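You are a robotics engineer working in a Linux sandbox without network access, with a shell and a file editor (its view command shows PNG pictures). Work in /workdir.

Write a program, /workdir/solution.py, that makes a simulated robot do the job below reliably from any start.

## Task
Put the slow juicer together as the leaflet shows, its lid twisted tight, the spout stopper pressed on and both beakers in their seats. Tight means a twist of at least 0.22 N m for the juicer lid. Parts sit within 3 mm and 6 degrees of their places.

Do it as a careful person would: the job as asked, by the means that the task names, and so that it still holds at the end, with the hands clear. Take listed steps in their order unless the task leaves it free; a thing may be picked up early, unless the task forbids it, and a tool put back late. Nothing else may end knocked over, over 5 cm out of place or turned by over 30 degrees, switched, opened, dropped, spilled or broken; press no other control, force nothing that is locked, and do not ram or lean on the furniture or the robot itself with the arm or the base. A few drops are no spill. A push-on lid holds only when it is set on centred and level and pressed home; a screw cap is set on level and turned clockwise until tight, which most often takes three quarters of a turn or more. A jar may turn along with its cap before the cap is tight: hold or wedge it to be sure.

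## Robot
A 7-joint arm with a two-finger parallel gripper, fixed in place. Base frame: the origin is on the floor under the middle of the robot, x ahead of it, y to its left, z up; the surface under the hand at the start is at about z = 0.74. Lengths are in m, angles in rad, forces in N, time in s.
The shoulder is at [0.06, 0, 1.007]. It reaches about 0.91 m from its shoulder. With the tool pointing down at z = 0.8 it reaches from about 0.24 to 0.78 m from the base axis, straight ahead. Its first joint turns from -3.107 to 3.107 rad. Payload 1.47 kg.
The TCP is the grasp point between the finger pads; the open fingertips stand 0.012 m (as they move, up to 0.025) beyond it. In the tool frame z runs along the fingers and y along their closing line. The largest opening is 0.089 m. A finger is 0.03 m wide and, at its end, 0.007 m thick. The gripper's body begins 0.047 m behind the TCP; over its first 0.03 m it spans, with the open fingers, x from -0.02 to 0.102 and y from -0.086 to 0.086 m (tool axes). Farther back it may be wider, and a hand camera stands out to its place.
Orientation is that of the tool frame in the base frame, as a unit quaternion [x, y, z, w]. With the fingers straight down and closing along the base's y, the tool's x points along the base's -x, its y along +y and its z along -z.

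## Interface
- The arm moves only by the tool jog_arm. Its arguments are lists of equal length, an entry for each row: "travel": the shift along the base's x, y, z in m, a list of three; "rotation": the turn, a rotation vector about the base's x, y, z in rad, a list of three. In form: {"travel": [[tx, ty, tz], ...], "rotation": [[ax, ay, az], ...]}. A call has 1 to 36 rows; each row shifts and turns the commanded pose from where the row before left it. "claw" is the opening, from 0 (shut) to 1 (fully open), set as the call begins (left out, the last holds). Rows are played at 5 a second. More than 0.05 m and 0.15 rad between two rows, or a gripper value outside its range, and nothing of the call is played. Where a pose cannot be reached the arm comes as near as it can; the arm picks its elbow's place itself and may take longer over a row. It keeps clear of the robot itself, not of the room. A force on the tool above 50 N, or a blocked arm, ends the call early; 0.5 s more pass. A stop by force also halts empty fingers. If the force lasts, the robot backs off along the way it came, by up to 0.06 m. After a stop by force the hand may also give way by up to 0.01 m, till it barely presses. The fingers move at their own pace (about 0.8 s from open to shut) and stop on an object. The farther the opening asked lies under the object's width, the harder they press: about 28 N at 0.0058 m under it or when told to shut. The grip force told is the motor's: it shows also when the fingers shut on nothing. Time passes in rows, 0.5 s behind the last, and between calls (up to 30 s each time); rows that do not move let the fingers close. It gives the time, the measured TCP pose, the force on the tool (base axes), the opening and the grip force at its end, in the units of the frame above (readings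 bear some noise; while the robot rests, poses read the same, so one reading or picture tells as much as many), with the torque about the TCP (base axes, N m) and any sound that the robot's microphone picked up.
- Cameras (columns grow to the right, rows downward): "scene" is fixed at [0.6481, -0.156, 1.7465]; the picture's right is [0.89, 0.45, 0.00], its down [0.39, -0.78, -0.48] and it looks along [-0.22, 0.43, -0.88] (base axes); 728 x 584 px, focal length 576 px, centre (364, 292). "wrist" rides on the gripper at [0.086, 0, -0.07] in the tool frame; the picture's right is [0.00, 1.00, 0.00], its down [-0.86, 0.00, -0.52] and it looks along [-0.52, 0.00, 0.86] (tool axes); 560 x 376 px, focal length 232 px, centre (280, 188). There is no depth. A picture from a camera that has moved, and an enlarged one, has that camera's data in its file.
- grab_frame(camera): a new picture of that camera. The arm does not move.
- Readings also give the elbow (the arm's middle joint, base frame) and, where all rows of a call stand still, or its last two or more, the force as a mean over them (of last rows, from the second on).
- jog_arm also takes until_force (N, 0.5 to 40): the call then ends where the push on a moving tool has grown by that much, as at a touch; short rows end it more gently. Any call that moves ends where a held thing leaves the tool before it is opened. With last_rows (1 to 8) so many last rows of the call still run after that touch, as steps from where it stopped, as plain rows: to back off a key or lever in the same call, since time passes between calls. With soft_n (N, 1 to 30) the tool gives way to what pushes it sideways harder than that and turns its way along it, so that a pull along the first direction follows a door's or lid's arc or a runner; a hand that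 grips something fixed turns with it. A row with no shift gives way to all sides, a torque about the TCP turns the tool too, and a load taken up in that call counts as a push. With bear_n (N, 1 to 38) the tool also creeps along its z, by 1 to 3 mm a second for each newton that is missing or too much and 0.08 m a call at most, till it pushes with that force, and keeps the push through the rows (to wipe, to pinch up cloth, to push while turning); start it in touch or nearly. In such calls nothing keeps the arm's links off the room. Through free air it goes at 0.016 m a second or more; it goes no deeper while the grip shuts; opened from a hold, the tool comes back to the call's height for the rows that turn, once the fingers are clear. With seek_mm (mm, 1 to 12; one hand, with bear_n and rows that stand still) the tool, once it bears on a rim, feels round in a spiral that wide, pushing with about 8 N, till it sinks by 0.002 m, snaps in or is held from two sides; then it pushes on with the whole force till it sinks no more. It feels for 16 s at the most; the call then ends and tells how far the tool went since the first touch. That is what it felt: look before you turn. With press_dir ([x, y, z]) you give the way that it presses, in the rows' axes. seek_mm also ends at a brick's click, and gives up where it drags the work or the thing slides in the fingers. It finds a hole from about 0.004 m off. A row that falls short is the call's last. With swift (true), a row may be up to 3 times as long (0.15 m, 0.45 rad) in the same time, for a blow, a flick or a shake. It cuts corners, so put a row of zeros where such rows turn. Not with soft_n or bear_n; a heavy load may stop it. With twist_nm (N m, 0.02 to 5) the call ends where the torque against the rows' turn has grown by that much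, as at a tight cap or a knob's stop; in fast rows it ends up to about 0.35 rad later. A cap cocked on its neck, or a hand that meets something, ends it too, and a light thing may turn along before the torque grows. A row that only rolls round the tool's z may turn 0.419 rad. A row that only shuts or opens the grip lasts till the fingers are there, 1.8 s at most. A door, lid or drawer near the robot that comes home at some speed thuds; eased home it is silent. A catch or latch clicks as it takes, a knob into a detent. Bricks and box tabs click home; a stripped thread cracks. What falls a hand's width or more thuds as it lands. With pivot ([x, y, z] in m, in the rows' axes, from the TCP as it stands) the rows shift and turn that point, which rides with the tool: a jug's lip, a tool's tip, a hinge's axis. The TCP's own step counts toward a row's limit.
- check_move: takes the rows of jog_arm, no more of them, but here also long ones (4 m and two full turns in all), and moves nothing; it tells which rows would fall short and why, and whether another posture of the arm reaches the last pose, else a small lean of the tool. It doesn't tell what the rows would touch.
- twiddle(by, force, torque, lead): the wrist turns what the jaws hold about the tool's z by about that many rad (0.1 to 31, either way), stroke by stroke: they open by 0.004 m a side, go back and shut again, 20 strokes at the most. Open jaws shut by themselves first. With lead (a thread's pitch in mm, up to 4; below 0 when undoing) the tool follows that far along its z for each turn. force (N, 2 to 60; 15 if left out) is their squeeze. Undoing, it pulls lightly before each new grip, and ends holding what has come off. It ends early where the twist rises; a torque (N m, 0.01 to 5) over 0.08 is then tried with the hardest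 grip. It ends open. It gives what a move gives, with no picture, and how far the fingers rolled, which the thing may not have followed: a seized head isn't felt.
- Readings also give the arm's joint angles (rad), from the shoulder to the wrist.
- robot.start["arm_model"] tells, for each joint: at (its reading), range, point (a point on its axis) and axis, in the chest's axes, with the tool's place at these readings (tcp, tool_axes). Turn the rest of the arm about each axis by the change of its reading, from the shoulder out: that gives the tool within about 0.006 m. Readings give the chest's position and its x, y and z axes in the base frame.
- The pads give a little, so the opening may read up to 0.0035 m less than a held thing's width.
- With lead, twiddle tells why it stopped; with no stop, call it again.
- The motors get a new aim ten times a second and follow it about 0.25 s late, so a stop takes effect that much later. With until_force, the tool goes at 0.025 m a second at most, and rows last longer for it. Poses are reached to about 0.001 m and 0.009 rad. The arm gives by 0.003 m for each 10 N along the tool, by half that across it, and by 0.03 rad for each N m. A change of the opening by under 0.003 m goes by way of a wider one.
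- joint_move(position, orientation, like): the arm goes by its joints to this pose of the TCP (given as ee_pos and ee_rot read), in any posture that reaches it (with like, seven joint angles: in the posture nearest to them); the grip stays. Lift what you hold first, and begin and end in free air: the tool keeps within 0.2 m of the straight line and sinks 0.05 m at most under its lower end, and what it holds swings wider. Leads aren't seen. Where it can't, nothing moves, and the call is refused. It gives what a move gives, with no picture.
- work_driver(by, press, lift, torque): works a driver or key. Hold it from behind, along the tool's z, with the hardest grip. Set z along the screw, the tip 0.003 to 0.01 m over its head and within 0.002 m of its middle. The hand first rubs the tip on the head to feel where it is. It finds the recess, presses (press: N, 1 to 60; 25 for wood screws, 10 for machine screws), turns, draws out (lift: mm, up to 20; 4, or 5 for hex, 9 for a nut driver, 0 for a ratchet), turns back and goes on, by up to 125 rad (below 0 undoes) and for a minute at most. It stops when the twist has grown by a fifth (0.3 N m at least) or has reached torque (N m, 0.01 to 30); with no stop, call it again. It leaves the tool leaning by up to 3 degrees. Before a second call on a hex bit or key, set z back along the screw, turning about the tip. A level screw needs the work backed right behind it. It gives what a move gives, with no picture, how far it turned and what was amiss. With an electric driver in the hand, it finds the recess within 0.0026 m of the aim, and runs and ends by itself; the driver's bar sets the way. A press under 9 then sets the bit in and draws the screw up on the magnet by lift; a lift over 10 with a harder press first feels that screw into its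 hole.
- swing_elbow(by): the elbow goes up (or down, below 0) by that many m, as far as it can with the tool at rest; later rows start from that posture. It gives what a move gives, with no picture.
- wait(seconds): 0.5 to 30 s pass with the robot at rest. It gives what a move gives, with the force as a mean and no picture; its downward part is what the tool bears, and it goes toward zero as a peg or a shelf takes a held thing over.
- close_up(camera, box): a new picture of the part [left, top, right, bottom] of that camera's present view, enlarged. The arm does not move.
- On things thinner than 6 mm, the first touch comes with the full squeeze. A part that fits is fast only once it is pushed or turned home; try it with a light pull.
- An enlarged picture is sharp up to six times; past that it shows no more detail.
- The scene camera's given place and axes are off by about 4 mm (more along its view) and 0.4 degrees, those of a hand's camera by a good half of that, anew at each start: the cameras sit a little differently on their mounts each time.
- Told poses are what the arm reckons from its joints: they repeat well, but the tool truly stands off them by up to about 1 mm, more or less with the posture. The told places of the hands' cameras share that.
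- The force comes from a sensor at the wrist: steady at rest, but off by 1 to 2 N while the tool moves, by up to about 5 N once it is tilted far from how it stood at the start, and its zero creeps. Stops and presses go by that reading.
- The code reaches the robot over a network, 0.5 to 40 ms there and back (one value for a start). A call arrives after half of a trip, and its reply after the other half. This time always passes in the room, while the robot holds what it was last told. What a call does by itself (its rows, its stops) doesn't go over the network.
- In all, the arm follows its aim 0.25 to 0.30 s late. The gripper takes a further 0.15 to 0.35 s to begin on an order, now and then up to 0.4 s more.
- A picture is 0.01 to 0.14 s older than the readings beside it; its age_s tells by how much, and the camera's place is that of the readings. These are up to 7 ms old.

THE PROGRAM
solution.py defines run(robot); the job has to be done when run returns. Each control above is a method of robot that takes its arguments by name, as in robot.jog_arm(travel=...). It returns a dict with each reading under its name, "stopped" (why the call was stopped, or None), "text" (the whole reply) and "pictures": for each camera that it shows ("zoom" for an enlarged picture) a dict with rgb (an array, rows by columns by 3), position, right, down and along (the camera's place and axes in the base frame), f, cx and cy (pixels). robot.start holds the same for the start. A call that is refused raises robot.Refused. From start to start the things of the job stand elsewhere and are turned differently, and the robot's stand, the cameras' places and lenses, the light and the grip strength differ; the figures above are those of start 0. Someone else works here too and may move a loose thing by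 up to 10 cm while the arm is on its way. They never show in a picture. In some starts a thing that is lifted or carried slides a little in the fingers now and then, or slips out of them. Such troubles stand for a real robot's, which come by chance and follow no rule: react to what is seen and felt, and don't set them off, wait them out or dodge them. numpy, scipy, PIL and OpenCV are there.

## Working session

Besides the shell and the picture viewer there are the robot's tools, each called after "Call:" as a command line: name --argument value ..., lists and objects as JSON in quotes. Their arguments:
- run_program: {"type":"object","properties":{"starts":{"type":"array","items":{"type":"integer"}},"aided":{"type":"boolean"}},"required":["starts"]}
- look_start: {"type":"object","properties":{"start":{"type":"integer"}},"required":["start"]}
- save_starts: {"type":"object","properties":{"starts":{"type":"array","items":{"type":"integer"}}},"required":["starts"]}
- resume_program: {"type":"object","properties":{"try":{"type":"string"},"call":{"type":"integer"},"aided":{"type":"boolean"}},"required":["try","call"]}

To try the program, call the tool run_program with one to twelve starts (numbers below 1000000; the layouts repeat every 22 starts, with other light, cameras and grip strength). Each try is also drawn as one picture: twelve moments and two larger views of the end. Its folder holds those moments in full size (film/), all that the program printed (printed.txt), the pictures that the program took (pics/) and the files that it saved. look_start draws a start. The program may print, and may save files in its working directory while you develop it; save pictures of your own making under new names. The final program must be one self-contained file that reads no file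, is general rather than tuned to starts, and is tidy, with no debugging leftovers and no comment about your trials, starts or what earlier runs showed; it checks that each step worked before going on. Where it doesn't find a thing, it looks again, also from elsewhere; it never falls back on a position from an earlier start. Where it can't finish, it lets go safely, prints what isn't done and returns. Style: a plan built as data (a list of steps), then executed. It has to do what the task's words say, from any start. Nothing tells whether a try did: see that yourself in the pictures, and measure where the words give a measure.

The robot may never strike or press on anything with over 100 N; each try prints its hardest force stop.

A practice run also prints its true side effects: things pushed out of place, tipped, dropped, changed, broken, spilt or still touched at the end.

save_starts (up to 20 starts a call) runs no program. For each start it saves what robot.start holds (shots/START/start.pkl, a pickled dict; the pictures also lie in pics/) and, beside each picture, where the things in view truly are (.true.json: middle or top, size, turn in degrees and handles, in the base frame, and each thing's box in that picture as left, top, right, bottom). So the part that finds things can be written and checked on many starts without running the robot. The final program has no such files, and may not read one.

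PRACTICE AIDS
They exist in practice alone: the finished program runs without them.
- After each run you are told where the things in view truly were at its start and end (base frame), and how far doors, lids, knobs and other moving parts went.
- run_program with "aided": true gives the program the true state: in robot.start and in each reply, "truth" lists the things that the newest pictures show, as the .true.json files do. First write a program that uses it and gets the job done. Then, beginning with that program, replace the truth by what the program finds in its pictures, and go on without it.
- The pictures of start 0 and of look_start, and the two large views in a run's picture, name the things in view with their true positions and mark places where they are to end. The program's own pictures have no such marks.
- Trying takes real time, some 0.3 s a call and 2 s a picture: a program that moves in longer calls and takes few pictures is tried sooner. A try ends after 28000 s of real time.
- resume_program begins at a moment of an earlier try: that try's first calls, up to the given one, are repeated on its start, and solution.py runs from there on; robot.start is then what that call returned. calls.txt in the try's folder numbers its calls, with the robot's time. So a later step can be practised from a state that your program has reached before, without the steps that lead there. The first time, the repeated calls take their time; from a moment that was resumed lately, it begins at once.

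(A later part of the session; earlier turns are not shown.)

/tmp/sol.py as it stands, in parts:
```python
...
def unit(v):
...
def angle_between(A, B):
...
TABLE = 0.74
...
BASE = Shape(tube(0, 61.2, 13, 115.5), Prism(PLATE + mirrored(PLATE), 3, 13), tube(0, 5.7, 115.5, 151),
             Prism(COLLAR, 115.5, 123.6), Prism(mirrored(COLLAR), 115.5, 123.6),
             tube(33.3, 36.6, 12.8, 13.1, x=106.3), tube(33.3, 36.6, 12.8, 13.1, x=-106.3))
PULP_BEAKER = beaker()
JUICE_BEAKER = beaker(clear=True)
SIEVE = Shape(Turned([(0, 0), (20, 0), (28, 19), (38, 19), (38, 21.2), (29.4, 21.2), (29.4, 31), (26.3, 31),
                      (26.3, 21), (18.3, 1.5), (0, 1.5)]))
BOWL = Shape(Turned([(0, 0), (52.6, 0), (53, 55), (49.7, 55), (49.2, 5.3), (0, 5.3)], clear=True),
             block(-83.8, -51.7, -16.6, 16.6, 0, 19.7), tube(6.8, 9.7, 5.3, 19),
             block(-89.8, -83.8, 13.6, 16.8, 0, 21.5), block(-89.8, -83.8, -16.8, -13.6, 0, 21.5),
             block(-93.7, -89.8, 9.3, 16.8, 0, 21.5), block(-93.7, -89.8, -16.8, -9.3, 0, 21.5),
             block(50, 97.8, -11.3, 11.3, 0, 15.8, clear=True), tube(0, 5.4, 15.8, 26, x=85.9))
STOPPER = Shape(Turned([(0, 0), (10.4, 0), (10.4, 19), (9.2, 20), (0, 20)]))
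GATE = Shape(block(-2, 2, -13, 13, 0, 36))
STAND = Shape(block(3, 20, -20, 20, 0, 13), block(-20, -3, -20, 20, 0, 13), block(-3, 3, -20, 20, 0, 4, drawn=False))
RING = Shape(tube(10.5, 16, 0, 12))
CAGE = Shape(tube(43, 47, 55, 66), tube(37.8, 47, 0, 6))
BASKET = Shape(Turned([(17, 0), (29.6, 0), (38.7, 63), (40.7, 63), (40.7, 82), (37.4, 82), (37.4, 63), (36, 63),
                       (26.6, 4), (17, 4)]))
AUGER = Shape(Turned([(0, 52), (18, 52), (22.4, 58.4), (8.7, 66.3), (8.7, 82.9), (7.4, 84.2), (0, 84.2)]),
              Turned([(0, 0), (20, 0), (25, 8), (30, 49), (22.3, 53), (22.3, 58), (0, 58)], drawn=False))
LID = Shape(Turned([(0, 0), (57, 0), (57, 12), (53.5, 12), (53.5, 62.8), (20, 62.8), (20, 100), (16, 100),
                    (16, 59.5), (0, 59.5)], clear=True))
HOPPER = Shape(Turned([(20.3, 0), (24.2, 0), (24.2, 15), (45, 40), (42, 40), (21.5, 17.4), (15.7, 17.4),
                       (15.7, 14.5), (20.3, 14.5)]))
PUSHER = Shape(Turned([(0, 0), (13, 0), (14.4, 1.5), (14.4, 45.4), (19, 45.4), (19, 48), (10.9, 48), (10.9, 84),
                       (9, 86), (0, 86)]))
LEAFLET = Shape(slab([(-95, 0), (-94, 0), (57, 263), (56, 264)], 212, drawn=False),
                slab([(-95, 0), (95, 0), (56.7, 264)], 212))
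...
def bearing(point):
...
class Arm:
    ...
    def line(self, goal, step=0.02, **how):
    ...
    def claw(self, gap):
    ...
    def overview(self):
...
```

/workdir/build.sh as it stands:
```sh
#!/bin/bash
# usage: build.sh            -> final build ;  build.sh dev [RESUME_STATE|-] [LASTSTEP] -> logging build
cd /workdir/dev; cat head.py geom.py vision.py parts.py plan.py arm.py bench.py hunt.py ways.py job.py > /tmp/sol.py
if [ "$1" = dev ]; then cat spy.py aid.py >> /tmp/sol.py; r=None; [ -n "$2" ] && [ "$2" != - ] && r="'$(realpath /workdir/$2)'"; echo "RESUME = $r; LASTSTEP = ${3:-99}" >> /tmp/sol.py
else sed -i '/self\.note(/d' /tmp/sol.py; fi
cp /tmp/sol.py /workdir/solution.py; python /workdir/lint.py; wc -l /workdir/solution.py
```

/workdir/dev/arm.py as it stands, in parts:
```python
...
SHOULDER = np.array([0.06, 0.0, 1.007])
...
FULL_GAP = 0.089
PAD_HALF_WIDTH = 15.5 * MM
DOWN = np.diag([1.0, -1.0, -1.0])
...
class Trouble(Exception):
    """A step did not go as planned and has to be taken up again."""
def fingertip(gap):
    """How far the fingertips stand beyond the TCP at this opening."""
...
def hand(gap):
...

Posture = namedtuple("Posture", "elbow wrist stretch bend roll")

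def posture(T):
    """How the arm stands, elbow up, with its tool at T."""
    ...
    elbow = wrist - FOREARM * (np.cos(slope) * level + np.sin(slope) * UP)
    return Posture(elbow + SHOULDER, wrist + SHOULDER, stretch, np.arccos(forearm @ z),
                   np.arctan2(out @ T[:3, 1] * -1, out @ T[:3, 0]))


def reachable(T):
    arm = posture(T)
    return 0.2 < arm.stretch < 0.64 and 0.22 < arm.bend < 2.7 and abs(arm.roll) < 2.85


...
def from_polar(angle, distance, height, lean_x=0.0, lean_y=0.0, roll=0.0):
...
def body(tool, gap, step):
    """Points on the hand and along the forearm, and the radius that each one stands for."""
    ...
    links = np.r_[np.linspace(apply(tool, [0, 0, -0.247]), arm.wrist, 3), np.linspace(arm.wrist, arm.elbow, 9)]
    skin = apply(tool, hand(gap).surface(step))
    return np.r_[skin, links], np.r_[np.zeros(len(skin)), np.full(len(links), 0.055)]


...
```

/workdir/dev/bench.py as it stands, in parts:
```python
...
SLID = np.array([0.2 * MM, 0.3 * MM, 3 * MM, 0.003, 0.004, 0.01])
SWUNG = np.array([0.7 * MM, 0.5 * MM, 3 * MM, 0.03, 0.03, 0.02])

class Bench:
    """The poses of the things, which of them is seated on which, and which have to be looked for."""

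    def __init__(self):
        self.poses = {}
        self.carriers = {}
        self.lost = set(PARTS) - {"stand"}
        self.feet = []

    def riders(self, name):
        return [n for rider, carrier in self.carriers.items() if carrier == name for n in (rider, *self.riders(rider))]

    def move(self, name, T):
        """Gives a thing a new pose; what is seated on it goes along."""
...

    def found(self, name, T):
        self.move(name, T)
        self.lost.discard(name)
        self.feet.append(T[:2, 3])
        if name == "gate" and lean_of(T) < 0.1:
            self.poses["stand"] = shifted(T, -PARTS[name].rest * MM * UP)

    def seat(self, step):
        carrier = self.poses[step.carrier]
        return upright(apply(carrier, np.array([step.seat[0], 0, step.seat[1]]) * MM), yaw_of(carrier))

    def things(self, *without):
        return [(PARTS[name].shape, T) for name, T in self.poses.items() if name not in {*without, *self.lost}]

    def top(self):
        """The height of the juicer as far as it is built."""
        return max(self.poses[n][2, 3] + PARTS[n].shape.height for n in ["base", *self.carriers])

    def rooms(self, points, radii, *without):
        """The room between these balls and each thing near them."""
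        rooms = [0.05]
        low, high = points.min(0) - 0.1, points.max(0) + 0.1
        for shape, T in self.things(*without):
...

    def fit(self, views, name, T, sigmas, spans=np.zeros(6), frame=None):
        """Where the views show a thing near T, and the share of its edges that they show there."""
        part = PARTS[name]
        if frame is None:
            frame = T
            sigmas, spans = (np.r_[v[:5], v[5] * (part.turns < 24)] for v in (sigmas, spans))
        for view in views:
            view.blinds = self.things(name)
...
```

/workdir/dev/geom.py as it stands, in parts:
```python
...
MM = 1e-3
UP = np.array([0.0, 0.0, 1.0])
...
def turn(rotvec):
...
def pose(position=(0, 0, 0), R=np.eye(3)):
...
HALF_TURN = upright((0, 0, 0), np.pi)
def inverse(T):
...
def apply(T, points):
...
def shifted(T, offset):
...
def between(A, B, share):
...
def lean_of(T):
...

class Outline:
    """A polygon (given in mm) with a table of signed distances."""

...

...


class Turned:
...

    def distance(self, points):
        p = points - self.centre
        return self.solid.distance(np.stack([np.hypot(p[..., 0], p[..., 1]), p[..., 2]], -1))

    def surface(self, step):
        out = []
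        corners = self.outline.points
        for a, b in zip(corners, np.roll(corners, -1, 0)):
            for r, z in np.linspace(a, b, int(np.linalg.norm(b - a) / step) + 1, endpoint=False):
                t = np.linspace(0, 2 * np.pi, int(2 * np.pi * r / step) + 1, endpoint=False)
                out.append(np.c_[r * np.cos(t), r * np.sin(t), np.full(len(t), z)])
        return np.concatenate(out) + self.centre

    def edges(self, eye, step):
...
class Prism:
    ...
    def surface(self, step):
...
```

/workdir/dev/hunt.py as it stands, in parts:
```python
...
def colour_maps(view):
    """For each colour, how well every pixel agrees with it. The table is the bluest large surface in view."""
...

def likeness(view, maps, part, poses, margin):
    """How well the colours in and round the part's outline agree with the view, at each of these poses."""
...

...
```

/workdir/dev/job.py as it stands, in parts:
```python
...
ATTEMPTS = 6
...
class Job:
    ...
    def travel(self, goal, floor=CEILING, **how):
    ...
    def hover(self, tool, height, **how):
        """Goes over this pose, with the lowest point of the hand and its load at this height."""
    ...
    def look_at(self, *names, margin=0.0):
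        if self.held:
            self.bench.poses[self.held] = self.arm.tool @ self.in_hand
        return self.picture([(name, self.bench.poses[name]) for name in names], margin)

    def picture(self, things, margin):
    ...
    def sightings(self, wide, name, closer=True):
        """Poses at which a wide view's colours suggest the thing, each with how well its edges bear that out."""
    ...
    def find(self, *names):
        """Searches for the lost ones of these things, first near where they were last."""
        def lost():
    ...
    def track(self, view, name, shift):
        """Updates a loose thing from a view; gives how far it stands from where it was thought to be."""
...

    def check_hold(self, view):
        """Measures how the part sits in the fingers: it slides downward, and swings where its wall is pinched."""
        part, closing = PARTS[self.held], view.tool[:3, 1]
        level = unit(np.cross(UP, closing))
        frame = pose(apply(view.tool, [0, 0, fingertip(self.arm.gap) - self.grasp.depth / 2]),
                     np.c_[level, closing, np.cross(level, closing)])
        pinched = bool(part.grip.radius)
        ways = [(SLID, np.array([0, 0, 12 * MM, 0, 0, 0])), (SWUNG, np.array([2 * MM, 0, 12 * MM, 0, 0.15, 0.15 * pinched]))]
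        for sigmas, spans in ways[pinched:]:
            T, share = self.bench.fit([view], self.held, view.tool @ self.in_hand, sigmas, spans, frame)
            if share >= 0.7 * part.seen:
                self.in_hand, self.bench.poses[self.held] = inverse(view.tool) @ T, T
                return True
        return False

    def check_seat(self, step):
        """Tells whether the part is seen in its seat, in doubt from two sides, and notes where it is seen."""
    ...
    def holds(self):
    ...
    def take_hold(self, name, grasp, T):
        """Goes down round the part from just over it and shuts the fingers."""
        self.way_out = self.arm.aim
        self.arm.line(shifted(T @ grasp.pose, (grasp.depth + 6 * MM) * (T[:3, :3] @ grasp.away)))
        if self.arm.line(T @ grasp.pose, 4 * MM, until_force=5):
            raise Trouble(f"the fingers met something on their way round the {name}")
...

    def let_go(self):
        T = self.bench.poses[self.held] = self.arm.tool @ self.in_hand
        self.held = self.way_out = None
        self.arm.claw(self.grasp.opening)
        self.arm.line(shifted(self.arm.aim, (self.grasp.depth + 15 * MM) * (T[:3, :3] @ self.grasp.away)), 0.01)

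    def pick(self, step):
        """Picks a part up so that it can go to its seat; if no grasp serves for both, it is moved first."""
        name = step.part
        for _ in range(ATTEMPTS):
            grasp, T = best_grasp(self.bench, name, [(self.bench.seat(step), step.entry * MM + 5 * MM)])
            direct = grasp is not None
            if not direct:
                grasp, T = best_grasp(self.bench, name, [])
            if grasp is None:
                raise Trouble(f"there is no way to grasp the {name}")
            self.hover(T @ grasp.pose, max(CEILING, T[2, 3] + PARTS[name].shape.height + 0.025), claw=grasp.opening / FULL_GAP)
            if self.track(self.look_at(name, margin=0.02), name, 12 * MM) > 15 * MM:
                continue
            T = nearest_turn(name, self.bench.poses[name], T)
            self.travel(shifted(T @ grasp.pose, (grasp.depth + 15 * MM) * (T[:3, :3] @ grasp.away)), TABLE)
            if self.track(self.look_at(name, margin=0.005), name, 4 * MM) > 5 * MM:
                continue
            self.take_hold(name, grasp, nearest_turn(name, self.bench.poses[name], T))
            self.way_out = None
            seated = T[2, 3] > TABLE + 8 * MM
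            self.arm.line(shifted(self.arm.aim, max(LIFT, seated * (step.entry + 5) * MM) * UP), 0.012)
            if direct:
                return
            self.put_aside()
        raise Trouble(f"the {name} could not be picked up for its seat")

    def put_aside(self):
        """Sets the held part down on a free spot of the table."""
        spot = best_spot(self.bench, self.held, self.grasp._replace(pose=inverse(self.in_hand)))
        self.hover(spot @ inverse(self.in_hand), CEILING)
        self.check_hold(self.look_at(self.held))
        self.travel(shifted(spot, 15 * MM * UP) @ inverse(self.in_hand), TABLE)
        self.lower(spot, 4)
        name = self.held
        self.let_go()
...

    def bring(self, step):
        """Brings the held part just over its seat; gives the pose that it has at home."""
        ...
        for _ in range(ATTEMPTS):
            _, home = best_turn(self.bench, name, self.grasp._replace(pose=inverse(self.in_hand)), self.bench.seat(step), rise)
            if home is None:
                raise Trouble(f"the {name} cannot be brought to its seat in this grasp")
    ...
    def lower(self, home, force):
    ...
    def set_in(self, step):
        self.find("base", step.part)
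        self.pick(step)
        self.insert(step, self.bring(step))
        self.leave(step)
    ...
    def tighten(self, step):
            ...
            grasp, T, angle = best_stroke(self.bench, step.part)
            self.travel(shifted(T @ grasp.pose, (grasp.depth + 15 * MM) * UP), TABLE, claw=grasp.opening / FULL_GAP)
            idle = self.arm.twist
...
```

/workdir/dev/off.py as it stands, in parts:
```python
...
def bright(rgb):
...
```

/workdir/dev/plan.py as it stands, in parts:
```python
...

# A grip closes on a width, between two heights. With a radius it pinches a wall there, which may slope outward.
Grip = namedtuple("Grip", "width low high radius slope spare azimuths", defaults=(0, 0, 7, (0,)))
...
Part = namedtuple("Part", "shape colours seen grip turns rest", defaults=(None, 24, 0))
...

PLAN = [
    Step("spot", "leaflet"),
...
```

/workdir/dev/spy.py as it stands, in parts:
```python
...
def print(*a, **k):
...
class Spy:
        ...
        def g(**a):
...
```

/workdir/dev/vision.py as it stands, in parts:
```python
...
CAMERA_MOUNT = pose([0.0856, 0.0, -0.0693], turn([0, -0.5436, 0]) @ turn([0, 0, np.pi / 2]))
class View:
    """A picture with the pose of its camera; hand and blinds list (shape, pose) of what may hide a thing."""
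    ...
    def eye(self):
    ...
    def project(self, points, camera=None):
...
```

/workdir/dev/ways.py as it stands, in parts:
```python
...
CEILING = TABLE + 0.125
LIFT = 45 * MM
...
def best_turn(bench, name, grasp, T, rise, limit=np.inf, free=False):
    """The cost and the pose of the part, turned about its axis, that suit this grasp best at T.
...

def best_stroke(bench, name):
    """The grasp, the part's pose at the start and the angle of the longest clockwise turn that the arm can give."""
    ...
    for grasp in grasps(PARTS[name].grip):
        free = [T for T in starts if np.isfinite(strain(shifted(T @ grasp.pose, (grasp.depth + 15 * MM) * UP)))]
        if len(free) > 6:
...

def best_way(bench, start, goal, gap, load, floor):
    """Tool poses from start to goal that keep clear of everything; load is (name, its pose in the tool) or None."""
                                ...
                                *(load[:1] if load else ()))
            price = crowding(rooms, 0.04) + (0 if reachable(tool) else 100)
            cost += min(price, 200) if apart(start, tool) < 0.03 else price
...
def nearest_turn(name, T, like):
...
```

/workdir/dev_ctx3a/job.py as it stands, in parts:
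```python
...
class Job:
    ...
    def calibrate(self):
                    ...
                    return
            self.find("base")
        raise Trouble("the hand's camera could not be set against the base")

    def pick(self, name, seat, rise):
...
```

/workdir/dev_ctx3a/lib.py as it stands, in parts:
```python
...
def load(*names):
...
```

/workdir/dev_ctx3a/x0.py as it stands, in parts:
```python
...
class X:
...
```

View /workdir/start0/pics/000_scene.png

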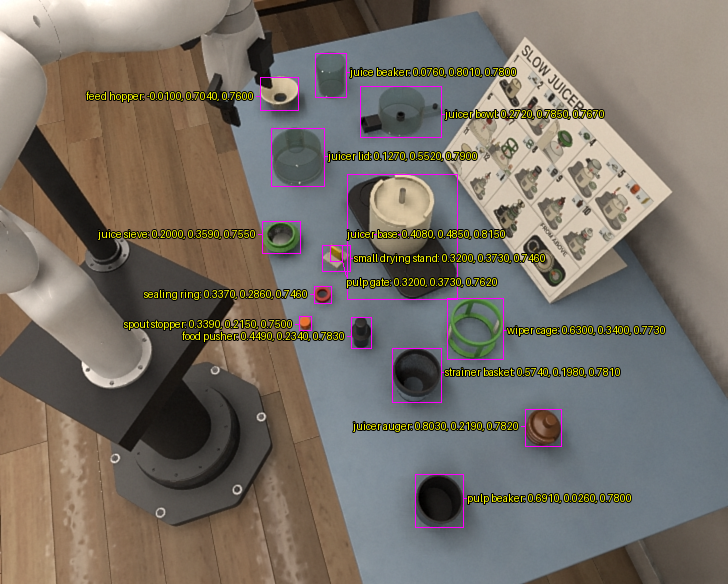

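```bash
cd /workdir; cp -r dev dev_ctx4
cat sub.py; cat tmp/pl.py; cat dev/lib.py; cat mont.py; python -c "
import pickle;d=pickle.load(open('shots/0/start.pkl','rb'));print(d['arm_model'])" | cut -c1-1500; cat shots/0/pics/*scene.true.json | head -c 900
```

```text
def sub(f,a,b):
    f='/workdir/dev/'+f; s=open(f).read(); assert s.count(a)==1,(f,a,s.count(a)); open(f,'w').write(s.replace(a,b))
def between(f,a,b,new):
    f='/workdir/dev/'+f; s=open(f).read(); i=s.index(a); j=s.index(b,i+1) if b else len(s); open(f,'w').write(s[:i]+new+s[j:])
import os,time; os.environ['MODS']='geom vision parts plan arm bench hunt ways job'
exec(open('/workdir/dev/off.py').read())
TRUE = {'juicer base':'base','juice beaker':'juice beaker','pulp beaker':'pulp beaker','juice sieve':'sieve','juicer bowl':'bowl','pulp gate':'gate','sealing ring':'ring','wiper cage':'cage','strainer basket':'basket','juicer auger':'auger','feed hopper':'hopper','food pusher':'pusher','spout stopper':'stopper','juicer lid':'lid','small drying stand':'stand','slow juicer leaflet':'leaflet'}
def truth(s):
    P={}
    for cam in ('scene','wrist'):
        for e in json.load(open(f'shots/{s}/pics/000_{cam}.true.json'))['things']:
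            if e['name'] in TRUE: P[TRUE[e['name']]]=upright(list(e['centre'][:2]) + [e['foot_top_z'][0]], np.radians(e['yaw'] + 90 * (e['name'] in ('pulp gate', 'small drying stand'))))
    return P
if __name__=='__main__':
  for s in map(int,sys.argv[1:]):
    b=Bench(); b.poses=truth(s); print('start',s,'missing',set(PARTS)-set(b.poses),'base',round(span(b.poses['base'][:3,3]),2)); out=[]; t=time.time()
    for st in PLAN:
        if st.carrier is None: continue
        c=b.poses[st.carrier]; seat=upright(apply(c,np.array([st.seat[0],0,st.seat[1]])*MM),yaw_of(c))
        if st.part in b.poses:
            cost,g,T=best_grasp(b,st.part,seat,st.entry*MM+5*MM)
            out.append(f"{st.part[:7]}@{span(b.poses[st.part][:3,3]):.2f}:"+(f"{np.degrees(g.tilt):.0f}/{cost:.1f}" if g else 'NONE'))
        b.poses[st.part]=seat; b.carriers[st.part]=st.carrier
    print('  ',' '.join(out),f'{time.time()-t:.0f}s')
import os,sys,pickle,json,glob
def load(*names):
    g={}
    for n in ('head',)+names:
        f=f'/workdir/dev/{n}.py'; exec(compile(open(f).read(),f,'exec'),g)
    return g
import sys, cv2, numpy as np
def mont(files, out, cols=2, scale=1.0, label=True):
    ims=[cv2.imread(f) if isinstance(f,str) else f for f in files]
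    h=max(i.shape[0] for i in ims); w=max(i.shape[1] for i in ims)
    rows=(len(ims)+cols-1)//cols
    M=np.zeros((rows*h,cols*w,3),np.uint8)
    for k,i in enumerate(ims):
        r,c=divmod(k,cols); M[r*h:r*h+i.shape[0],c*w:c*w+i.shape[1]]=i
        if label and isinstance(files[k],str): cv2.putText(M,'/'.join(files[k].split('/')[-3:]),(c*w+4,r*h+16),0,0.5,(0,255,255),1)
    if scale!=1: M=cv2.resize(M,None,fx=scale,fy=scale,interpolation=cv2.INTER_AREA if scale<1 else cv2.INTER_CUBIC)
    cv2.imwrite(out,M)
if __name__=='__main__':
    mont(sys.argv[4:],sys.argv[1],int(sys.argv[2]),float(sys.argv[3]))
{'at': [1.33919, -0.21049, 0.011, 1.98095, 0.00192, 1.37078, -1.79176], 'range': [[-3.05433, 3.05433], [-2.02458, 2.05949], [-3.05433, 3.05433], [-0.05236, 3.15905], [-3.05433, 3.05433], [-1.65806, 3.10669], [-3.05433, 3.05433]], 'point': [[0.06, 0.0, 0.0], [0.06, 0.0, 0.0], [0.0459, -0.0596, 0.2865], [0.0572, -0.0095, 0.2975], [0.1341, 0.3331, 0.3055], [0.1341, 0.3331, 0.3055], [0.1508, 0.4072, 0.2085]], 'axis': [[0.0, 0.0, 1.0], [-0.9733, 0.2296, 0.0], [-0.048, -0.2033, 0.9779], [-0.9757, 0.2191, -0.0023], [0.2151, 0.9562, -0.1984], [-0.9756, 0.2194, -0.0004], [0.0004, 0.0001, -1.0]], 'slides': [False, False, False, False, False, False, False], 'tcp': [0.1508, 0.4073, 0.0587], 'tool_axes': [[-1.0, 0.0003, -0.0004], [0.0003, 1.0, 0.0001], [0.0004, 0.0001, -1.0]]}
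{"time_s": 0.0, "things": [{"name": "juicer base", "centre": [0.408, 0.485, 0.815], "size": [0.304, 0.128, 0.151], "yaw": 143.0, "tilt": 0, "foot_top_z": [0.74, 0.891], "box": [347, 174, 457, 299]}, {"name": "juice beaker", "centre": [0.076, 0.801, 0.78], "size": [0.072, 0.072, 0.08], "yaw": -113.0, "tilt": 0, "foot_top_z": [0.74, 0.82], "box": [315, 53, 346, 97]}, {"name": "pulp beaker", "centre": [0.691, 0.026, 0.78], "size": [0.072, 0.072, 0.08], "yaw": -23.0, "tilt": 0, "foot_top_z": [0.74, 0.82], "box": [415, 474, 463, 527]}, {"name": "juice sieve", "centre": [0.2, 0.359, 0.755], "size": [0.076, 0.076, 0.031], "yaw": 164.0, "tilt": 0, "foot_top_z": [0.74, 0.771], "box": [262, 221, 300, 253]}, {"name": "juicer bowl", "centre": [0.272, 0.785, 0.767], "size": [0.192, 0.106, 0.055], "yaw": 44.0, "tilt": 0, "foot_top_z": [0.74, 0.795], "box": [360, 86, 441, 137]}, {"name": "pulp gate", "
```

```bash
cd /workdir; cat > tmp/ed1.py <<'EOF'
from sub import *
between('plan.py', '# A grip closes on a width', 'PLAN = [', '''# A grip closes on a width, with the fingertips at one height of the part, which ends at the other. With a radius it
# pinches a wall there. The wall may slope outward; a slope of 180 degrees takes the part from its foot.
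# spare: the room at each open finger. past: how far the pads may reach past the part's axis.
Grip = namedtuple("Grip", "width tip end radius slope spare past azimuths", defaults=(0, 0, 7, 31, (0,)))
# seen: the share of its edges that a picture has to show. righting: the grips for it once it has fallen over.
# tilts: how it can lie on the table, the handiest way first. turns: how many ways round it fits its seat.
# rest: how high it stands over the table in its stand. reversible: both of its ends are alike.
Part = namedtuple("Part", "shape colours seen grip righting tilts turns rest reversible",
                  defaults=(None, (), (0,), 24, 0, False))
# seat: the part's place on its carrier (x, z). entry: how far over that it first meets other parts.
Step = namedtuple("Step", "action part carrier seat entry", defaults=(None, None, None))

BOWL_WALL = [side + angle for angle in range(-75, 76, 15) for side in (0, 180)]
BEAKER_GRIPS = Grip(71, 52, 80), [Grip(71, 48, 80), Grip(66, 28, 0, slope=180)], (0, 87, 180)
PARTS = {
    "base": Part(BASE, ["cream", "black"], 0.42, turns=1),
    "leaflet": Part(LEAFLET, ["print"], 0.7, turns=1),
    "stand": Part(STAND, ["paper", "paper"], 0.5, turns=2),
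    "pulp beaker": Part(PULP_BEAKER, ["black"], 0.6, *BEAKER_GRIPS),
    "juice beaker": Part(JUICE_BEAKER, ["teal"], 0.42, *BEAKER_GRIPS),
    "sieve": Part(SIEVE, ["green"], 0.55, Grip(58.8, 22.7, 31),
                  [Grip(76, 29, 12, slope=180, spare=6)], (0, 46, 60, 72, 180)),
    "bowl": Part(BOWL, ["teal", "black"], 0.35, Grip(5.8, 27, 55, radius=50, azimuths=BOWL_WALL), turns=1),
    "stopper": Part(STOPPER, ["orange"], 0.6, Grip(20.8, 5, 19, spare=6),
                    [Grip(20.8, 2, 20, past=8.4), Grip(20.8, 18, 0, slope=180, past=8.4)], (0, 90, 180)),
    "gate": Part(GATE, ["yellow"], 0.6, Grip(26, 21.5, 36, spare=6),
                 [Grip(26, 10, 36, spare=5, past=0.9)], (90, 0), turns=2, rest=4, reversible=True),
    "ring": Part(RING, ["red"], 0.55, Grip(32, 4.5, 12, spare=3.5), [Grip(32, 1.5, 12, past=14)], (0, 90),
                 reversible=True),
    "cage": Part(CAGE, ["green", "green"], 0.42, Grip(6.8, 53, 66, radius=43.6, spare=5),
                 [Grip(6.8, 47, 66, radius=43.6), Grip(10.5, 15, 0, radius=41.8, slope=180)], (0, 90, 180)),
    "basket": Part(BASKET, ["black"], 0.5, Grip(81.4, 68.5, 82),
                   [Grip(81.4, 58, 82), Grip(66, 25, 0, slope=180)], (0, 82, 180)),
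    "auger": Part(AUGER, ["brown"], 0.36, Grip(17.2, 69.5, 83), [Grip(17.2, 67.5, 83)], (0, 82)),
    "lid": Part(LID, ["teal"], 0.38, Grip(40, 72, 100), [Grip(40, 68, 100)], (0, 90)),
    "hopper": Part(HOPPER, ["cream"], 0.55, Grip(5, 25, 40, radius=29.6, slope=41, spare=5),
                   [Grip(48.4, 13, 0, slope=180)], (0, 63, 75, 180)),
    "pusher": Part(PUSHER, ["black"], 0.5, Grip(21.8, 66, 85, spare=5),
                   [Grip(21.8, 56, 85, past=20), Grip(28.8, 28, 0, slope=180, past=14)], (0, 84, 180)),
}

''')

sub('geom.py', '''class Outline:''', '''def standing(T):
    return lean_of(T) < 0.15


class Outline:''')
sub('geom.py', '''    def distance(self, points):
        return np.min([s.distance(points) for s in self.solids], 0)
''', '''    def distance(self, points):
        return np.min([s.distance(points) for s in self.solids], 0)

    def heights(self, T):
        """The heights of its lowest and its highest point at this pose."""
        z = apply(T, self.surface(4 * MM))[:, 2]
        return z.min(), z.max()

    def lying(self, degrees):
        """Its pose when it lies on the ground at this tilt, with its middle over the origin."""
        T = pose(R=turn([0, np.radians(degrees), 0]))
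        return shifted(T, -np.r_[apply(T, self.middle)[:2], self.heights(T)[0]])
''')

sub('arm.py', '''Posture = namedtuple("Posture", "elbow wrist stretch bend roll")''', '''Posture = namedtuple("Posture", "elbow wrist stretch swivel bend roll")''')
sub('arm.py', '''    return Posture(elbow + SHOULDER, wrist + SHOULDER, stretch, np.arccos(forearm @ z),
                   np.arctan2(out @ T[:3, 1] * -1, out @ T[:3, 0]))''', '''    side = np.cross(UP, level)
    swivel = np.arctan2(z @ side, z @ np.cross(side, forearm))
    return Posture(elbow + SHOULDER, wrist + SHOULDER, stretch, swivel, np.arccos(forearm @ z),
                   np.arctan2(out @ T[:3, 1] * -1, out @ T[:3, 0]))''')
sub('arm.py', "return 0.2 < arm.stretch < 0.64 and 0.22 < arm.bend < 2.7 and abs(arm.roll) < 2.85",
              "return 0.2 < arm.stretch < 0.64 and abs(arm.swivel) < 2.1 and 0.22 < arm.bend < 2.7 and abs(arm.roll) < 2.85")
sub('arm.py', '''    skin = apply(tool, hand(gap).surface(step))
    return np.r_[skin, links], np.r_[np.zeros(len(skin)), np.full(len(links), 0.055)]''',
'''    skin = hand(gap).surface(step)
    return np.r_[apply(tool, skin), links], np.r_[2 * MM * (skin[:, 2] < -45 * MM), np.full(len(links), 0.055)]''')

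between('bench.py', 'class Bench', '    def riders', '''class Bench:
    """The poses of the things, which of them is seated on which, which have to be looked for and which fell."""

    def __init__(self):
        self.poses = {}
        self.carriers = {}
        self.lost = set(PARTS) - {"stand"}
        self.fallen = set()
        self.edge = None

''')
between('bench.py', '    def found', '    def seat', '''    def found(self, name, T):
        self.move(name, T)
        self.lost.discard(name)
        self.fallen.discard(name)
        if PARTS[name].rest and "stand" not in self.poses:
            self.poses["stand"] = shifted(T, -PARTS[name].rest * MM * UP)

    def fell(self, name, T):
        """Notes that a thing lies somewhere near T, any way up."""
        self.poses[name] = T
        self.lost.add(name)
        self.fallen.add(name)

    def middle(self, name):
        return apply(self.poses[name], PARTS[name].shape.middle)

''')
sub('bench.py', '''        """The room between these balls and each thing near them."""
        rooms = [0.05]
''', '''        """The room between these balls and each thing near them; less of it is needed over the table."""
        rooms = [0.05 if "table" in without else 2 * (points[:, 2] - radii - TABLE).min()]
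''')
sub('bench.py', '''        if frame is None:
            frame = T
            sigmas, spans = (np.r_[v[:5], v[5] * (part.turns < 24)] for v in (sigmas, spans))
''', '''        if frame is None:
            frame = T if standing(T) else pose(apply(T, part.shape.middle))
            sigmas, spans = (np.r_[v[:5], v[5] * (part.turns < 24 or not standing(T))] for v in (sigmas, spans))
''')

between('ways.py', 'TILTS = ', 'def best_stroke', '''GENTLE = np.radians([0, 8, 16, 24, 32, 40])
STEEP = np.radians([40, -40, 48, -48, 32, -32, 56, -56, 24, -24, 64, -64, 72, -72, 0])

# pose: the tool in the part's frame. away: the way out of the grasp, in the same frame.
Grasp = namedtuple("Grasp", "pose away width opening depth cost")


def grasps(grip, steep=False):
    """The ways to take a part, with the hand tilted about its closing line; below zero the camera changes sides."""
    width, depth = grip.width * MM, (grip.end - grip.tip) / np.cos(np.radians(grip.slope)) * MM
    for tilt, azimuth, side in product(STEEP if steep else GENTLE, grip.azimuths, (1, -1) if grip.radius else (1,)):
        wall = upright((0, 0, 0), np.radians(azimuth)) @ pose(
            [0, side * grip.radius * MM, grip.tip * MM], turn([-side * np.radians(grip.slope), 0, 0]))
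        R, half = turn([0, -abs(tilt), 0]) @ DOWN, PAD_HALF_WIDTH * np.cos(tilt)
        back = max(np.clip(0.3 * depth / max(np.tan(abs(tilt)), 1e-3), 6 * MM, half), 2 * half - grip.past * MM)
        tcp = [-back, 0, 0] + PAD_HALF_WIDTH * R[:, 0] - fingertip(width - 2 * MM) * R[:, 2]
        tool = wall @ pose(tcp, R) @ (HALF_TURN if tilt < 0 else np.eye(4))
        if back * np.tan(abs(tilt)) < depth - 1 * MM or grip.past < 2:
            yield Grasp(tool, -tool[:3, 2] if steep and not grip.radius else wall[:3, 2], width,
                        min(width + 2 * grip.spare * MM, FULL_GAP), depth,
                        2 + ((abs(tilt) - 0.75) / 0.2) ** 2 if steep else (tilt / 0.25) ** 2)


def righting_grasps(name):
    return [grasp for grip in PARTS[name].righting for grasp in grasps(grip, steep=True)]


def strain(tool):
    """What it costs the arm to stand at this pose; endless where it cannot."""
    arm = posture(tool)
    if not (0.21 < arm.stretch < 0.636 and abs(arm.swivel) < 1.8 and 0.28 < arm.bend < 2.6 and abs(arm.roll) < 2.6):
        return np.inf
    return ((max(arm.stretch - 0.60, 0) / 0.03) ** 2 + (max(0.27 - arm.stretch, 0) / 0.05) ** 2
            + 0.1 * arm.roll ** 2 + 0.5 * arm.swivel ** 4)


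def crowding(rooms, wanted):
    """What these rooms cost; the first one is that over the table, which the fingers may come close to."""
    return np.inf if rooms.min() < 1.0 * MM else float(np.sum((3 * np.maximum(1 - rooms[1:] / wanted, 0) ** 2) ** 2))


def turnings(name, T):
    """The poses in which the part looks the same as at T."""
    turns = PARTS[name].turns
    return [T @ upright((0, 0, 0), 2 * np.pi * k / turns) for k in range(turns)]


def best_pose(bench, name, grasp, poses, rise, limit=np.inf):
    """The one of these poses of the part at which the hand can work best with this grasp, after its cost."""
    options = []
    for k, T in enumerate(poses):
        tool = T @ grasp.pose
        if hand(grasp.opening).heights(tool)[0] > TABLE:
            options.append((max(strain(tool), strain(shifted(tool, rise * UP))), k, T))
    best = limit, None
    for cost, _, T in sorted(options):
        if cost >= best[0]:
            break
        points, radii = body(T @ grasp.pose, grasp.opening, 5 * MM)
        shifts = [k * grasp.depth * (T[:3, :3] @ grasp.away) for k in (0, 0.5, 1)] + [k * rise * UP for k in (0.33, 0.67, 1)]
        cost += crowding(bench.rooms(np.concatenate([points + s for s in shifts]), np.tile(radii, 6), name), 0.02)
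        if cost < best[0]:
            best = cost, T
    return best if best[1] is not None else (np.inf, None)


def best_grasp(bench, name, choices, goals=()):
    """The grasp that serves best where the part lies and at the goals (pose, rise), and the part's pose for it."""
    best = np.inf, None, None
    for grasp in choices:
        cost = grasp.cost
        for T, rise in (*goals, (bench.poses[name], LIFT)):
            if cost < best[0]:
                more, turned = best_pose(bench, name, grasp, turnings(name, T), rise, best[0] - cost)
                cost += more
        if cost < best[0]:
            best = cost, grasp, turned
    return best[1:]


def setting(name, grasp):
    """The handiest way in which a part in this grasp can be set down: its rank and the part's pose over the origin."""
    part = PARTS[name]
    for rank, tilt in enumerate(part.tilts):
        for T in turnings(name, part.shape.lying(tilt)):
            tool = T @ grasp.pose
            clear = hand(grasp.width).heights(tool)[0] > 0.5 * MM and hand(grasp.opening).heights(tool)[0] > 0.5 * MM
            if clear and tool[2, 2] < -0.3 and (not tilt or abs(tool[2, 1]) < 0.13):
                return rank, T
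    return np.inf, None


def best_spot(bench, name, grasp):
    """A free place of the table at which the held part can be set down, and be taken up again if it has to lie."""
    shape, (rank, attitude) = PARTS[name].shape, setting(name, grasp)
    if attitude is None:
        raise Trouble(f"the {name} cannot be set down in this grasp")
    skin = apply(attitude, shape.surface(6 * MM))
    follow_up = [] if standing(attitude) else [*grasps(PARTS[name].grip), *righting_grasps(name)]
    follow_up = [g for g in follow_up if setting(name, g)[0] < max(rank, 1) and g.cost < 3]
    spots = []
    for angle, distance in product(np.arange(-0.3, 1.9, 0.05), np.arange(0.40, 0.72, 0.025)):
        foot = from_polar(angle, distance, TABLE)[:3, 3]
        inside = cv2.pointPolygonTest(bench.edge, tuple(foot[:2]), True) - 0.04
        room = min(inside, *(s.distance(apply(inverse(T), foot + np.outer([0.005, 0.05, 0.1], UP))).min()
                             for s, T in bench.things(name))) - np.linalg.norm(skin[:, :2], axis=1).min()
        if room > 6 * MM:
            spots.append((abs(distance - 0.54) / 4 - min(room, 0.12), foot))
    best = np.inf, None
    for order, (_, foot) in enumerate(sorted(spots, key=itemgetter(0))[:60]):
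        if 0.3 * order + 3 > best[0]:
            break
        for place in (upright(foot, yaw) for yaw in np.arange(0, 2 * np.pi, np.pi / 8)):
            T = place @ attitude
            cost = 0.3 * order + best_pose(bench, name, grasp, [T], LIFT, best[0])[0]
            if cost < best[0]:
                cost += crowding(bench.rooms(apply(place, skin), np.full(len(skin), 5 * MM), name, "table"), 0.02)
            if cost < best[0] and follow_up:
                cost += min(20, *(best_pose(bench, name, g, turnings(name, T), LIFT, 20)[0] for g in follow_up))
            if cost < best[0]:
                best = cost, T
    if best[1] is None:
        raise Trouble(f"there is no free place for the {name}")
    return best[1]


''')
sub('ways.py', '''            price = crowding(rooms, 0.04) + (0 if reachable(tool) else 100)''', '''            price = crowding(rooms, 0.04) + (0 if reachable(tool) else 100) + 10 * (rooms[0] < 0.03)''')
EOF
PYTHONPATH=. python tmp/ed1.py; sed -n 1,40p tmp/hu.py
```

```text
import os,time; os.environ['MODS']='geom vision parts plan arm bench hunt ways job'
exec(open('/workdir/tmp/pl.py').read().split("if __name__")[0].replace("os.environ['MODS']='geom vision parts plan arm bench hunt ways job'",""))
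res={n:[] for n in PARTS}; tt={n:0 for n in PARTS}
for s in map(int,sys.argv[1:]):
    st=pickle.load(open(f'shots/{s}/start.pkl','rb')); P=truth(s)
    for cam in ('scene','wrist'):
        v=View(st['pictures'][cam]); M=colour_maps(v)
        if cam=='wrist': v.hand=[(hand(.089),v.tool)]
        seen={TRUE.get(e['name']) for e in json.load(open(f'shots/{s}/pics/000_{cam}.true.json'))['things']}
        b=Bench(); b.poses={k:P[k] for k in ('leaflet','base') if k in P}
        for n in [k for k in PARTS if k not in ('stand','leaflet')]:
            if n not in seen: continue
            t=time.time(); c,step=candidates(v,M,Bench() if n in ('leaflet',) else b,n,4); tt[n]+=time.time()-t
            d=[np.linalg.norm((T-P[n])[:2,3]) for _,T in c]; ok=[i for i,x in enumerate(d) if x<max(.02,1.5*step)]
            i=ok[0] if ok else -1
            dy=wrap((yaw_of(c[i][1])-yaw_of(P[n]))*2)/2 if ok and PARTS[n].turns<24 else 0
            res[n].append((cam,s,i,c[i][0] if ok else 0,d[i] if ok else 0,dy,max([x[0] for k,x in enumerate(c) if k not in ok] or [0])))
for n,r in [(k,r) for k,r in res.items() if r]:
    for cam in ('scene','wrist'):
        q=[x for x in r if x[0]==cam]; g=[x for x in q if x[2]>=0]
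        print(f'{n:13}{cam}',''.join(str(x[2]) if x[2]>=0 else '-' for x in q).ljust(21),'score',np.percentile([x[3] for x in g],[0,20,50]) if g else '','wrong',np.percentile([x[6] for x in q],[50,100]),'err',round(max([x[4] for x in g] or [0])*1e3),'yaw',round(np.degrees(max([abs(x[5]) for x in g] or [0]))),f'{tt[n]/len(r):.2f}s')
```

```bash
cd /workdir; cat > tmp/ed2.py <<'EOF'
from sub import *
sub('ways.py', '''# pose: the tool in the part's frame. away: the way out of the grasp, in the same frame.
Grasp = namedtuple("Grasp", "pose away width opening depth cost")
''', '''# pose: the tool in the part's frame. away: the way out of the grasp, in the tool's frame.
# swing: how far the part may turn between the pads.
Grasp = namedtuple("Grasp", "pose away width opening depth swing cost")
''')
between('ways.py', '''        if back * np.tan(abs(tilt)) < depth''', 'def righting_grasps', '''        if back * np.tan(abs(tilt)) < depth - 1 * MM or grip.past < 2:
            yield Grasp(tool, -UP if steep and not grip.radius else wall[:3, 2] @ tool[:3, :3], width,
                        min(width + 2 * grip.spare * MM, FULL_GAP), depth, 0.8 if steep else 0.15 * bool(grip.radius),
                        2 + ((abs(tilt) - 0.75) / 0.2) ** 2 if steep else (tilt / 0.25) ** 2)


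def backed(tool, grasp, margin):
    """The tool's pose once it has drawn back from the grasp, this far beyond the part."""
    return tool @ pose((grasp.depth + margin) * grasp.away)


''')
sub('ways.py', '''        shifts = [k * grasp.depth * (T[:3, :3] @ grasp.away) for k in (0, 0.5, 1)] + [k * rise * UP for k in (0.33, 0.67, 1)]
''', '''        away = grasp.depth * (T @ grasp.pose)[:3, :3] @ grasp.away
        shifts = [k * away for k in (0, 0.5, 1)] + [k * rise * UP for k in (0.33, 0.67, 1)]
''')
sub('ways.py', '''def best_spot(''', '''def best_move(bench, name):
    """The grasp with which a part can be taken up and set down in the handiest way, and the part's pose for it."""
    choices = [*grasps(PARTS[name].grip), *righting_grasps(name)]
    return best_grasp(bench, name, [g._replace(cost=g.cost + 30 * setting(name, g)[0]) for g in choices])


def best_spot(''')
sub('ways.py', '''def best_way(''', '''def viewpoints(bench, target, distance):
    """Tool poses from which the hand's camera looks at a point from three sides."""
    for roll in (-2.0, 0, 2.0):
        for lean, farther in product((0, 0.25, 0.5, 0.75, -0.25), (0, 0.06)):
            tool = from_polar(bearing(target), 0, 0, lean_y=-lean, roll=roll)
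            tool = shifted(tool, target - apply(tool @ CAMERA_MOUNT, (distance + farther) * UP))
            if np.isfinite(strain(tool)) and bench.rooms(*body(tool, FULL_GAP, 12 * MM)).min() > 0.025:
                yield tool
                break


def best_way(''')

sub('hunt.py', '''def likeness(''', '''def table_edge(view):
    """The corners of the table top, as far as the view shows it."""
    blue = cv2.morphologyEx(np.uint8(colour_maps(view)["table"] > 0.6), cv2.MORPH_OPEN, np.ones((9, 9)))
    outline = max(cv2.findContours(blue, cv2.RETR_EXTERNAL, cv2.CHAIN_APPROX_SIMPLE)[0], key=cv2.contourArea)
    pixels = cv2.convexHull(outline)[:, 0]
    rays = np.c_[(pixels - view.centre) / view.f, np.ones(len(pixels))] @ view.camera[:3, :3].T
    return np.float32(view.eye + rays * (TABLE - view.eye[2]) / rays[:, 2:])[:, :2].copy()


def likeness(''')

between('job.py', '    def check_hold', '    def check_seat', '''    def check_hold(self, view):
        """Measures how the part sits in the fingers: it slides downward, and in some grasps it swings."""
        part, closing = PARTS[self.held], view.tool[:3, 1]
        level = unit(np.cross(UP, closing))
        frame = pose(apply(view.tool, [0, 0, fingertip(self.arm.gap) - self.grasp.depth / 2]),
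                     np.c_[level, closing, np.cross(level, closing)])
        ways = [(SLID, np.array([0, 0, 12 * MM, 0, 0, 0])),
                (SWUNG, np.array([2 * MM, 0, 12 * MM, 0, max(self.grasp.swing, 0.15), 0.15 * bool(part.grip.radius)]))]
        for sigmas, spans in ways[bool(self.grasp.swing):]:
            T, share = self.bench.fit([view], self.held, view.tool @ self.in_hand, sigmas, spans, frame)
            if share >= 0.7 * part.seen:
                self.in_hand, self.bench.poses[self.held] = inverse(view.tool) @ T, T
                return True
        return False

''')
sub('job.py', '''        self.arm.line(shifted(T @ grasp.pose, (grasp.depth + 6 * MM) * (T[:3, :3] @ grasp.away)))
''', '''        self.arm.line(backed(T @ grasp.pose, grasp, 6 * MM))
''')
between('job.py', '    def let_go', '    def bring', '''    def let_go(self):
        self.bench.poses[self.held] = self.arm.tool @ self.in_hand
        self.held = self.way_out = None
        self.arm.claw(self.grasp.opening)
        self.arm.line(backed(self.arm.aim, self.grasp, 15 * MM), 0.01)

    def pick(self, name, grasp, T, rise):
        """Looks at the part twice on the way to it and lifts it; tells whether it stayed where it had been seen."""
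        low, high = PARTS[name].shape.heights(T)
        self.hover(T @ grasp.pose, max(CEILING, high + 0.025), claw=grasp.opening / FULL_GAP)
        if self.track(self.look_at(name, margin=0.02), name, 12 * MM) > 15 * MM:
            return False
        T = nearest_turn(name, self.bench.poses[name], T)
        self.travel(backed(T @ grasp.pose, grasp, 15 * MM), TABLE)
        if self.track(self.look_at(name, margin=0.005), name, 4 * MM) > 5 * MM:
            return False
        self.take_hold(name, grasp, nearest_turn(name, self.bench.poses[name], T))
        self.way_out = None
        self.arm.line(shifted(self.arm.aim, max(LIFT, rise * (low > TABLE + 8 * MM)) * UP), 0.012)
        if not self.holds():
            raise Trouble(f"the {name} slipped out of the fingers")
        return True

    def fetch(self, step):
        """Picks a part up so that it can go to its seat; where no grasp serves for both, it is righted or moved first."""
        name, part, rise = step.part, PARTS[step.part], step.entry * MM + 5 * MM
        for _ in range(ATTEMPTS):
            self.find(name)
            choices = grasps(part.grip) if standing(self.bench.poses[name]) else righting_grasps(name) if part.rest else []
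            grasp, T = best_grasp(self.bench, name, choices, [(self.bench.seat(step), rise)])
            if grasp is not None:
                if self.pick(name, grasp, T, rise):
                    return
                continue
            grasp, T = best_move(self.bench, name)
            if grasp is None:
                raise Trouble(f"there is no way to grasp the {name}")
            if self.pick(name, grasp, T, rise):
                self.put_aside()
        raise Trouble(f"the {name} could not be picked up for its seat")

    def put_aside(self):
        """Sets the held part down on a free spot of the table, as upright as the grasp allows."""
        name = self.held
        for _ in range(3):
            before = self.in_hand
            spot = best_spot(self.bench, name, self.grasp._replace(pose=inverse(before)))
            self.hover(spot @ inverse(before), CEILING)
            seen = self.check_hold(self.look_at(name, margin=0.03 * self.grasp.swing))
            if angle_between(before, self.in_hand) < 0.15:
                break
        self.travel(shifted(spot, 18 * MM * UP) @ inverse(self.in_hand), TABLE, until_force=None)
        self.lower(spot, 4)
        self.let_go()
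        self.bench.poses[name] = spot
        if not (seen and standing(spot)):
            self.bench.fell(name, spot)

''')
sub('job.py', ", TABLE, until_force=None)", ", TABLE)")
sub('job.py', '''            _, home = best_turn(self.bench, name, self.grasp._replace(pose=inverse(self.in_hand)), self.bench.seat(step), rise)
''', '''            _, home = best_pose(self.bench, name, self.grasp._replace(pose=inverse(self.in_hand)),
                                turnings(name, self.bench.seat(step)), rise)
''')
sub('job.py', '''            self.bench.poses[self.held] = self.arm.tool @ self.in_hand
            self.bench.lost.add(self.held)
''', '''            self.bench.fell(self.held, self.arm.tool @ self.in_hand)
''')
sub('job.py', '''        self.find("base", step.part)
        self.pick(step)
        self.insert''', '''        self.find("base")
        self.fetch(step)
        self.insert''')
sub('job.py', '''        self.find("base", step.part)
        self.pick(step)
''', '''        self.find("base")
        self.fetch(step)
''')
sub('job.py', '''        name = step.part
        merit, T = max(self.sightings(self.arm.overview(), name''', '''        name, overview = step.part, self.arm.overview()
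        self.bench.edge = table_edge(overview)
        merit, T = max(self.sightings(overview, name''')
sub('job.py', '''            self.travel(shifted(T @ grasp.pose, (grasp.depth + 15 * MM) * UP), TABLE''', '''            self.travel(backed(T @ grasp.pose, grasp, 15 * MM), TABLE''')
sub('ways.py', "strain(shifted(T @ grasp.pose, (grasp.depth + 15 * MM) * UP))", "strain(backed(T @ grasp.pose, grasp, 15 * MM))")
EOF
PYTHONPATH=. python tmp/ed2.py; ./build.sh dev
cat > tmp/pl2.py <<'EOF'
exec(open('/workdir/tmp/pl.py').read().split("if __name__")[0])
def bench_of(s):
    b=Bench(); b.poses=truth(s); b.lost=set(); st=pickle.load(open(f'shots/{s}/start.pkl','rb')); v=View(st['pictures']['scene']); b.edge=table_edge(v); return b,v
if __name__=='__main__':
  ims=[]
  for s in range(0,20):
    b,v=bench_of(s); im=bright(v.rgb); cv2.polylines(im,[np.int32(v.project(np.c_[b.edge,np.full(len(b.edge),TABLE)]))],True,(0,0,255),3); ims.append(im)
  mont(ims,'tmp/o.png',5,0.3)
  for n,p in PARTS.items():
    for gi,grip in enumerate(p.righting):
        o=[]
        for g,t in ((g,None) for g in grasps(grip,True)):
            if grip.radius and g.pose[1,3]<0: continue
            pts=hand(g.opening).surface(3*MM); pts=pts[pts[:,2]<-22*MM]
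            th=np.degrees(np.arccos(-g.pose[2,2]))*np.sign(g.pose[2,0]*(1 if grip.slope<90 else -1)+1e-9)
            o.append(f"{th:.0f}:{p.shape.distance(apply(g.pose,pts)).min()*1e3:.0f}r{setting(n,g)[0]}")
        print(n,gi,' '.join(o))
EOF
python tmp/pl2.py
```

```text
1653 /workdir/solution.py
pulp beaker 0 40:19r0 -40:19r0 48:19r0 -48:19r0 32:18r0 -32:18r0 56:19r0 -56:19r0 24:17r0 -24:17r0 64:21r0 -64:21r1 72:22r0 -72:22r1 0:13r0
pulp beaker 1 140:21r2 -140:21r1 132:21r1 -132:21r1 148:21r2 -148:21r1 124:22r1 -124:22r1 156:21r2 -156:21r1 116:24r1 -116:24r1 108:25r1 -108:25r1 180:17r2
juice beaker 0 40:19r0 -40:19r0 48:19r0 -48:19r0 32:18r0 -32:18r0 56:19r0 -56:19r0 24:17r0 -24:17r0 64:21r0 -64:21r1 72:22r0 -72:22r1 0:13r0
juice beaker 1 140:21r2 -140:21r1 132:21r1 -132:21r1 148:21r2 -148:21r1 124:22r1 -124:22r1 156:21r2 -156:21r1 116:24r1 -116:24r1 108:25r1 -108:25r1 180:17r2
sieve 0 140:29r4 -140:29r3 132:28r4 -132:28r2 148:31r4 -148:31r4 124:27r4 -124:27r2 156:31r4 -156:31r4 116:25r3 -116:25r1 108:24r2 -108:24r1 180:27r4
stopper 0 40:41r0 -40:41r0 48:41r0 -48:41r1 32:40r0 -32:40r0 56:41r0 -56:41r1 24:39r0 -24:39r0 64:41r0 -64:41r1 72:42r1 -72:42r1 0:34r0
stopper 1 140:40r2 -140:40r1 132:41r1 -132:41r1 148:40r2 -148:40r1 124:40r1 -124:40r1 156:39r2 -156:39r1 116:40r1 -116:40r1 108:42r1 -108:42r1 180:33r2
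gate 0 40:43r1 -40:43r0 48:45r0 -48:45r0 32:39r1 -32:39r0 56:47r0 -56:47r0 24:35r1 -24:35r0 64:48r0 -64:48r0 72:48r0 -72:48r0 0:23r1
ring 0 40:40r0 -40:40r0 48:39r0 -48:39r1 32:41r0 -32:41r0 56:40r0 -56:40r1 24:41r0 -24:41r0 0:41r0
cage 0 40:18r0 -40:18r0 48:14r0 -48:14r0 32:22r0 -32:22r0 56:9r0 -56:9r0 24:25r0 -24:25r0 64:3r0 -64:3r0 72:2r0 -72:2r1 0:32r0
cage 1 140:22r1 -140:22r1 132:17r1 -132:17r1 148:26r2 -148:26r1 124:12r1 -124:12r1 156:29r2 -156:29r1 116:7r1 -116:7r1 180:36r2
basket 0 40:16r0 -40:16r0 48:15r0 -48:15r0 32:16r0 -32:16r0 56:16r0 -56:16r0 24:17r0 -24:17r0 64:17r0 -64:17r0 72:17r0 -72:17r1 0:15r0
basket 1 140:25r2 -140:25r1 132:24r2 -132:24r1 148:26r2 -148:26r1 124:25r1 -124:25r1 156:27r2 -156:27r2 116:27r1 -116:27r1 108:27r1 -108:27r1 180:22r2
auger 0 40:39r0 -40:39r0 48:39r0 -48:39r0 32:41r0 -32:41r0 56:40r0 -56:40r0 24:41r0 -24:41r0 64:41r0 -64:41r0 0:35r0
lid 0 40:28r0 -40:28r0 48:27r0 -48:27r0 32:28r0 -32:28r0 56:28r0 -56:28r0 24:26r0 -24:26r0 64:27r0 -64:27r0 72:21r0 -72:21r0 0:19r0
hopper 0 140:38r3 -140:38r2 132:37r3 -132:37r1 148:39r3 -148:39r3 124:36r2 -124:36r1 156:39r3 -156:39r3 180:36r3
pusher 0 40:31r0 -40:31r0 48:31r0 -48:31r0 32:30r0 -32:30r0 56:32r0 -56:32r0 24:29r0 -24:29r0 64:36r0 -64:36r0 72:38r0 -72:38r1 0:22r0
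pusher 1 140:30r2 -140:30r1 132:31r2 -132:31r1 148:30r2 -148:30r1 124:32r1 -124:32r1 156:30r2 -156:30r2 116:35r1 -116:35r1 108:37r1 -108:37r1 180:24r2
```

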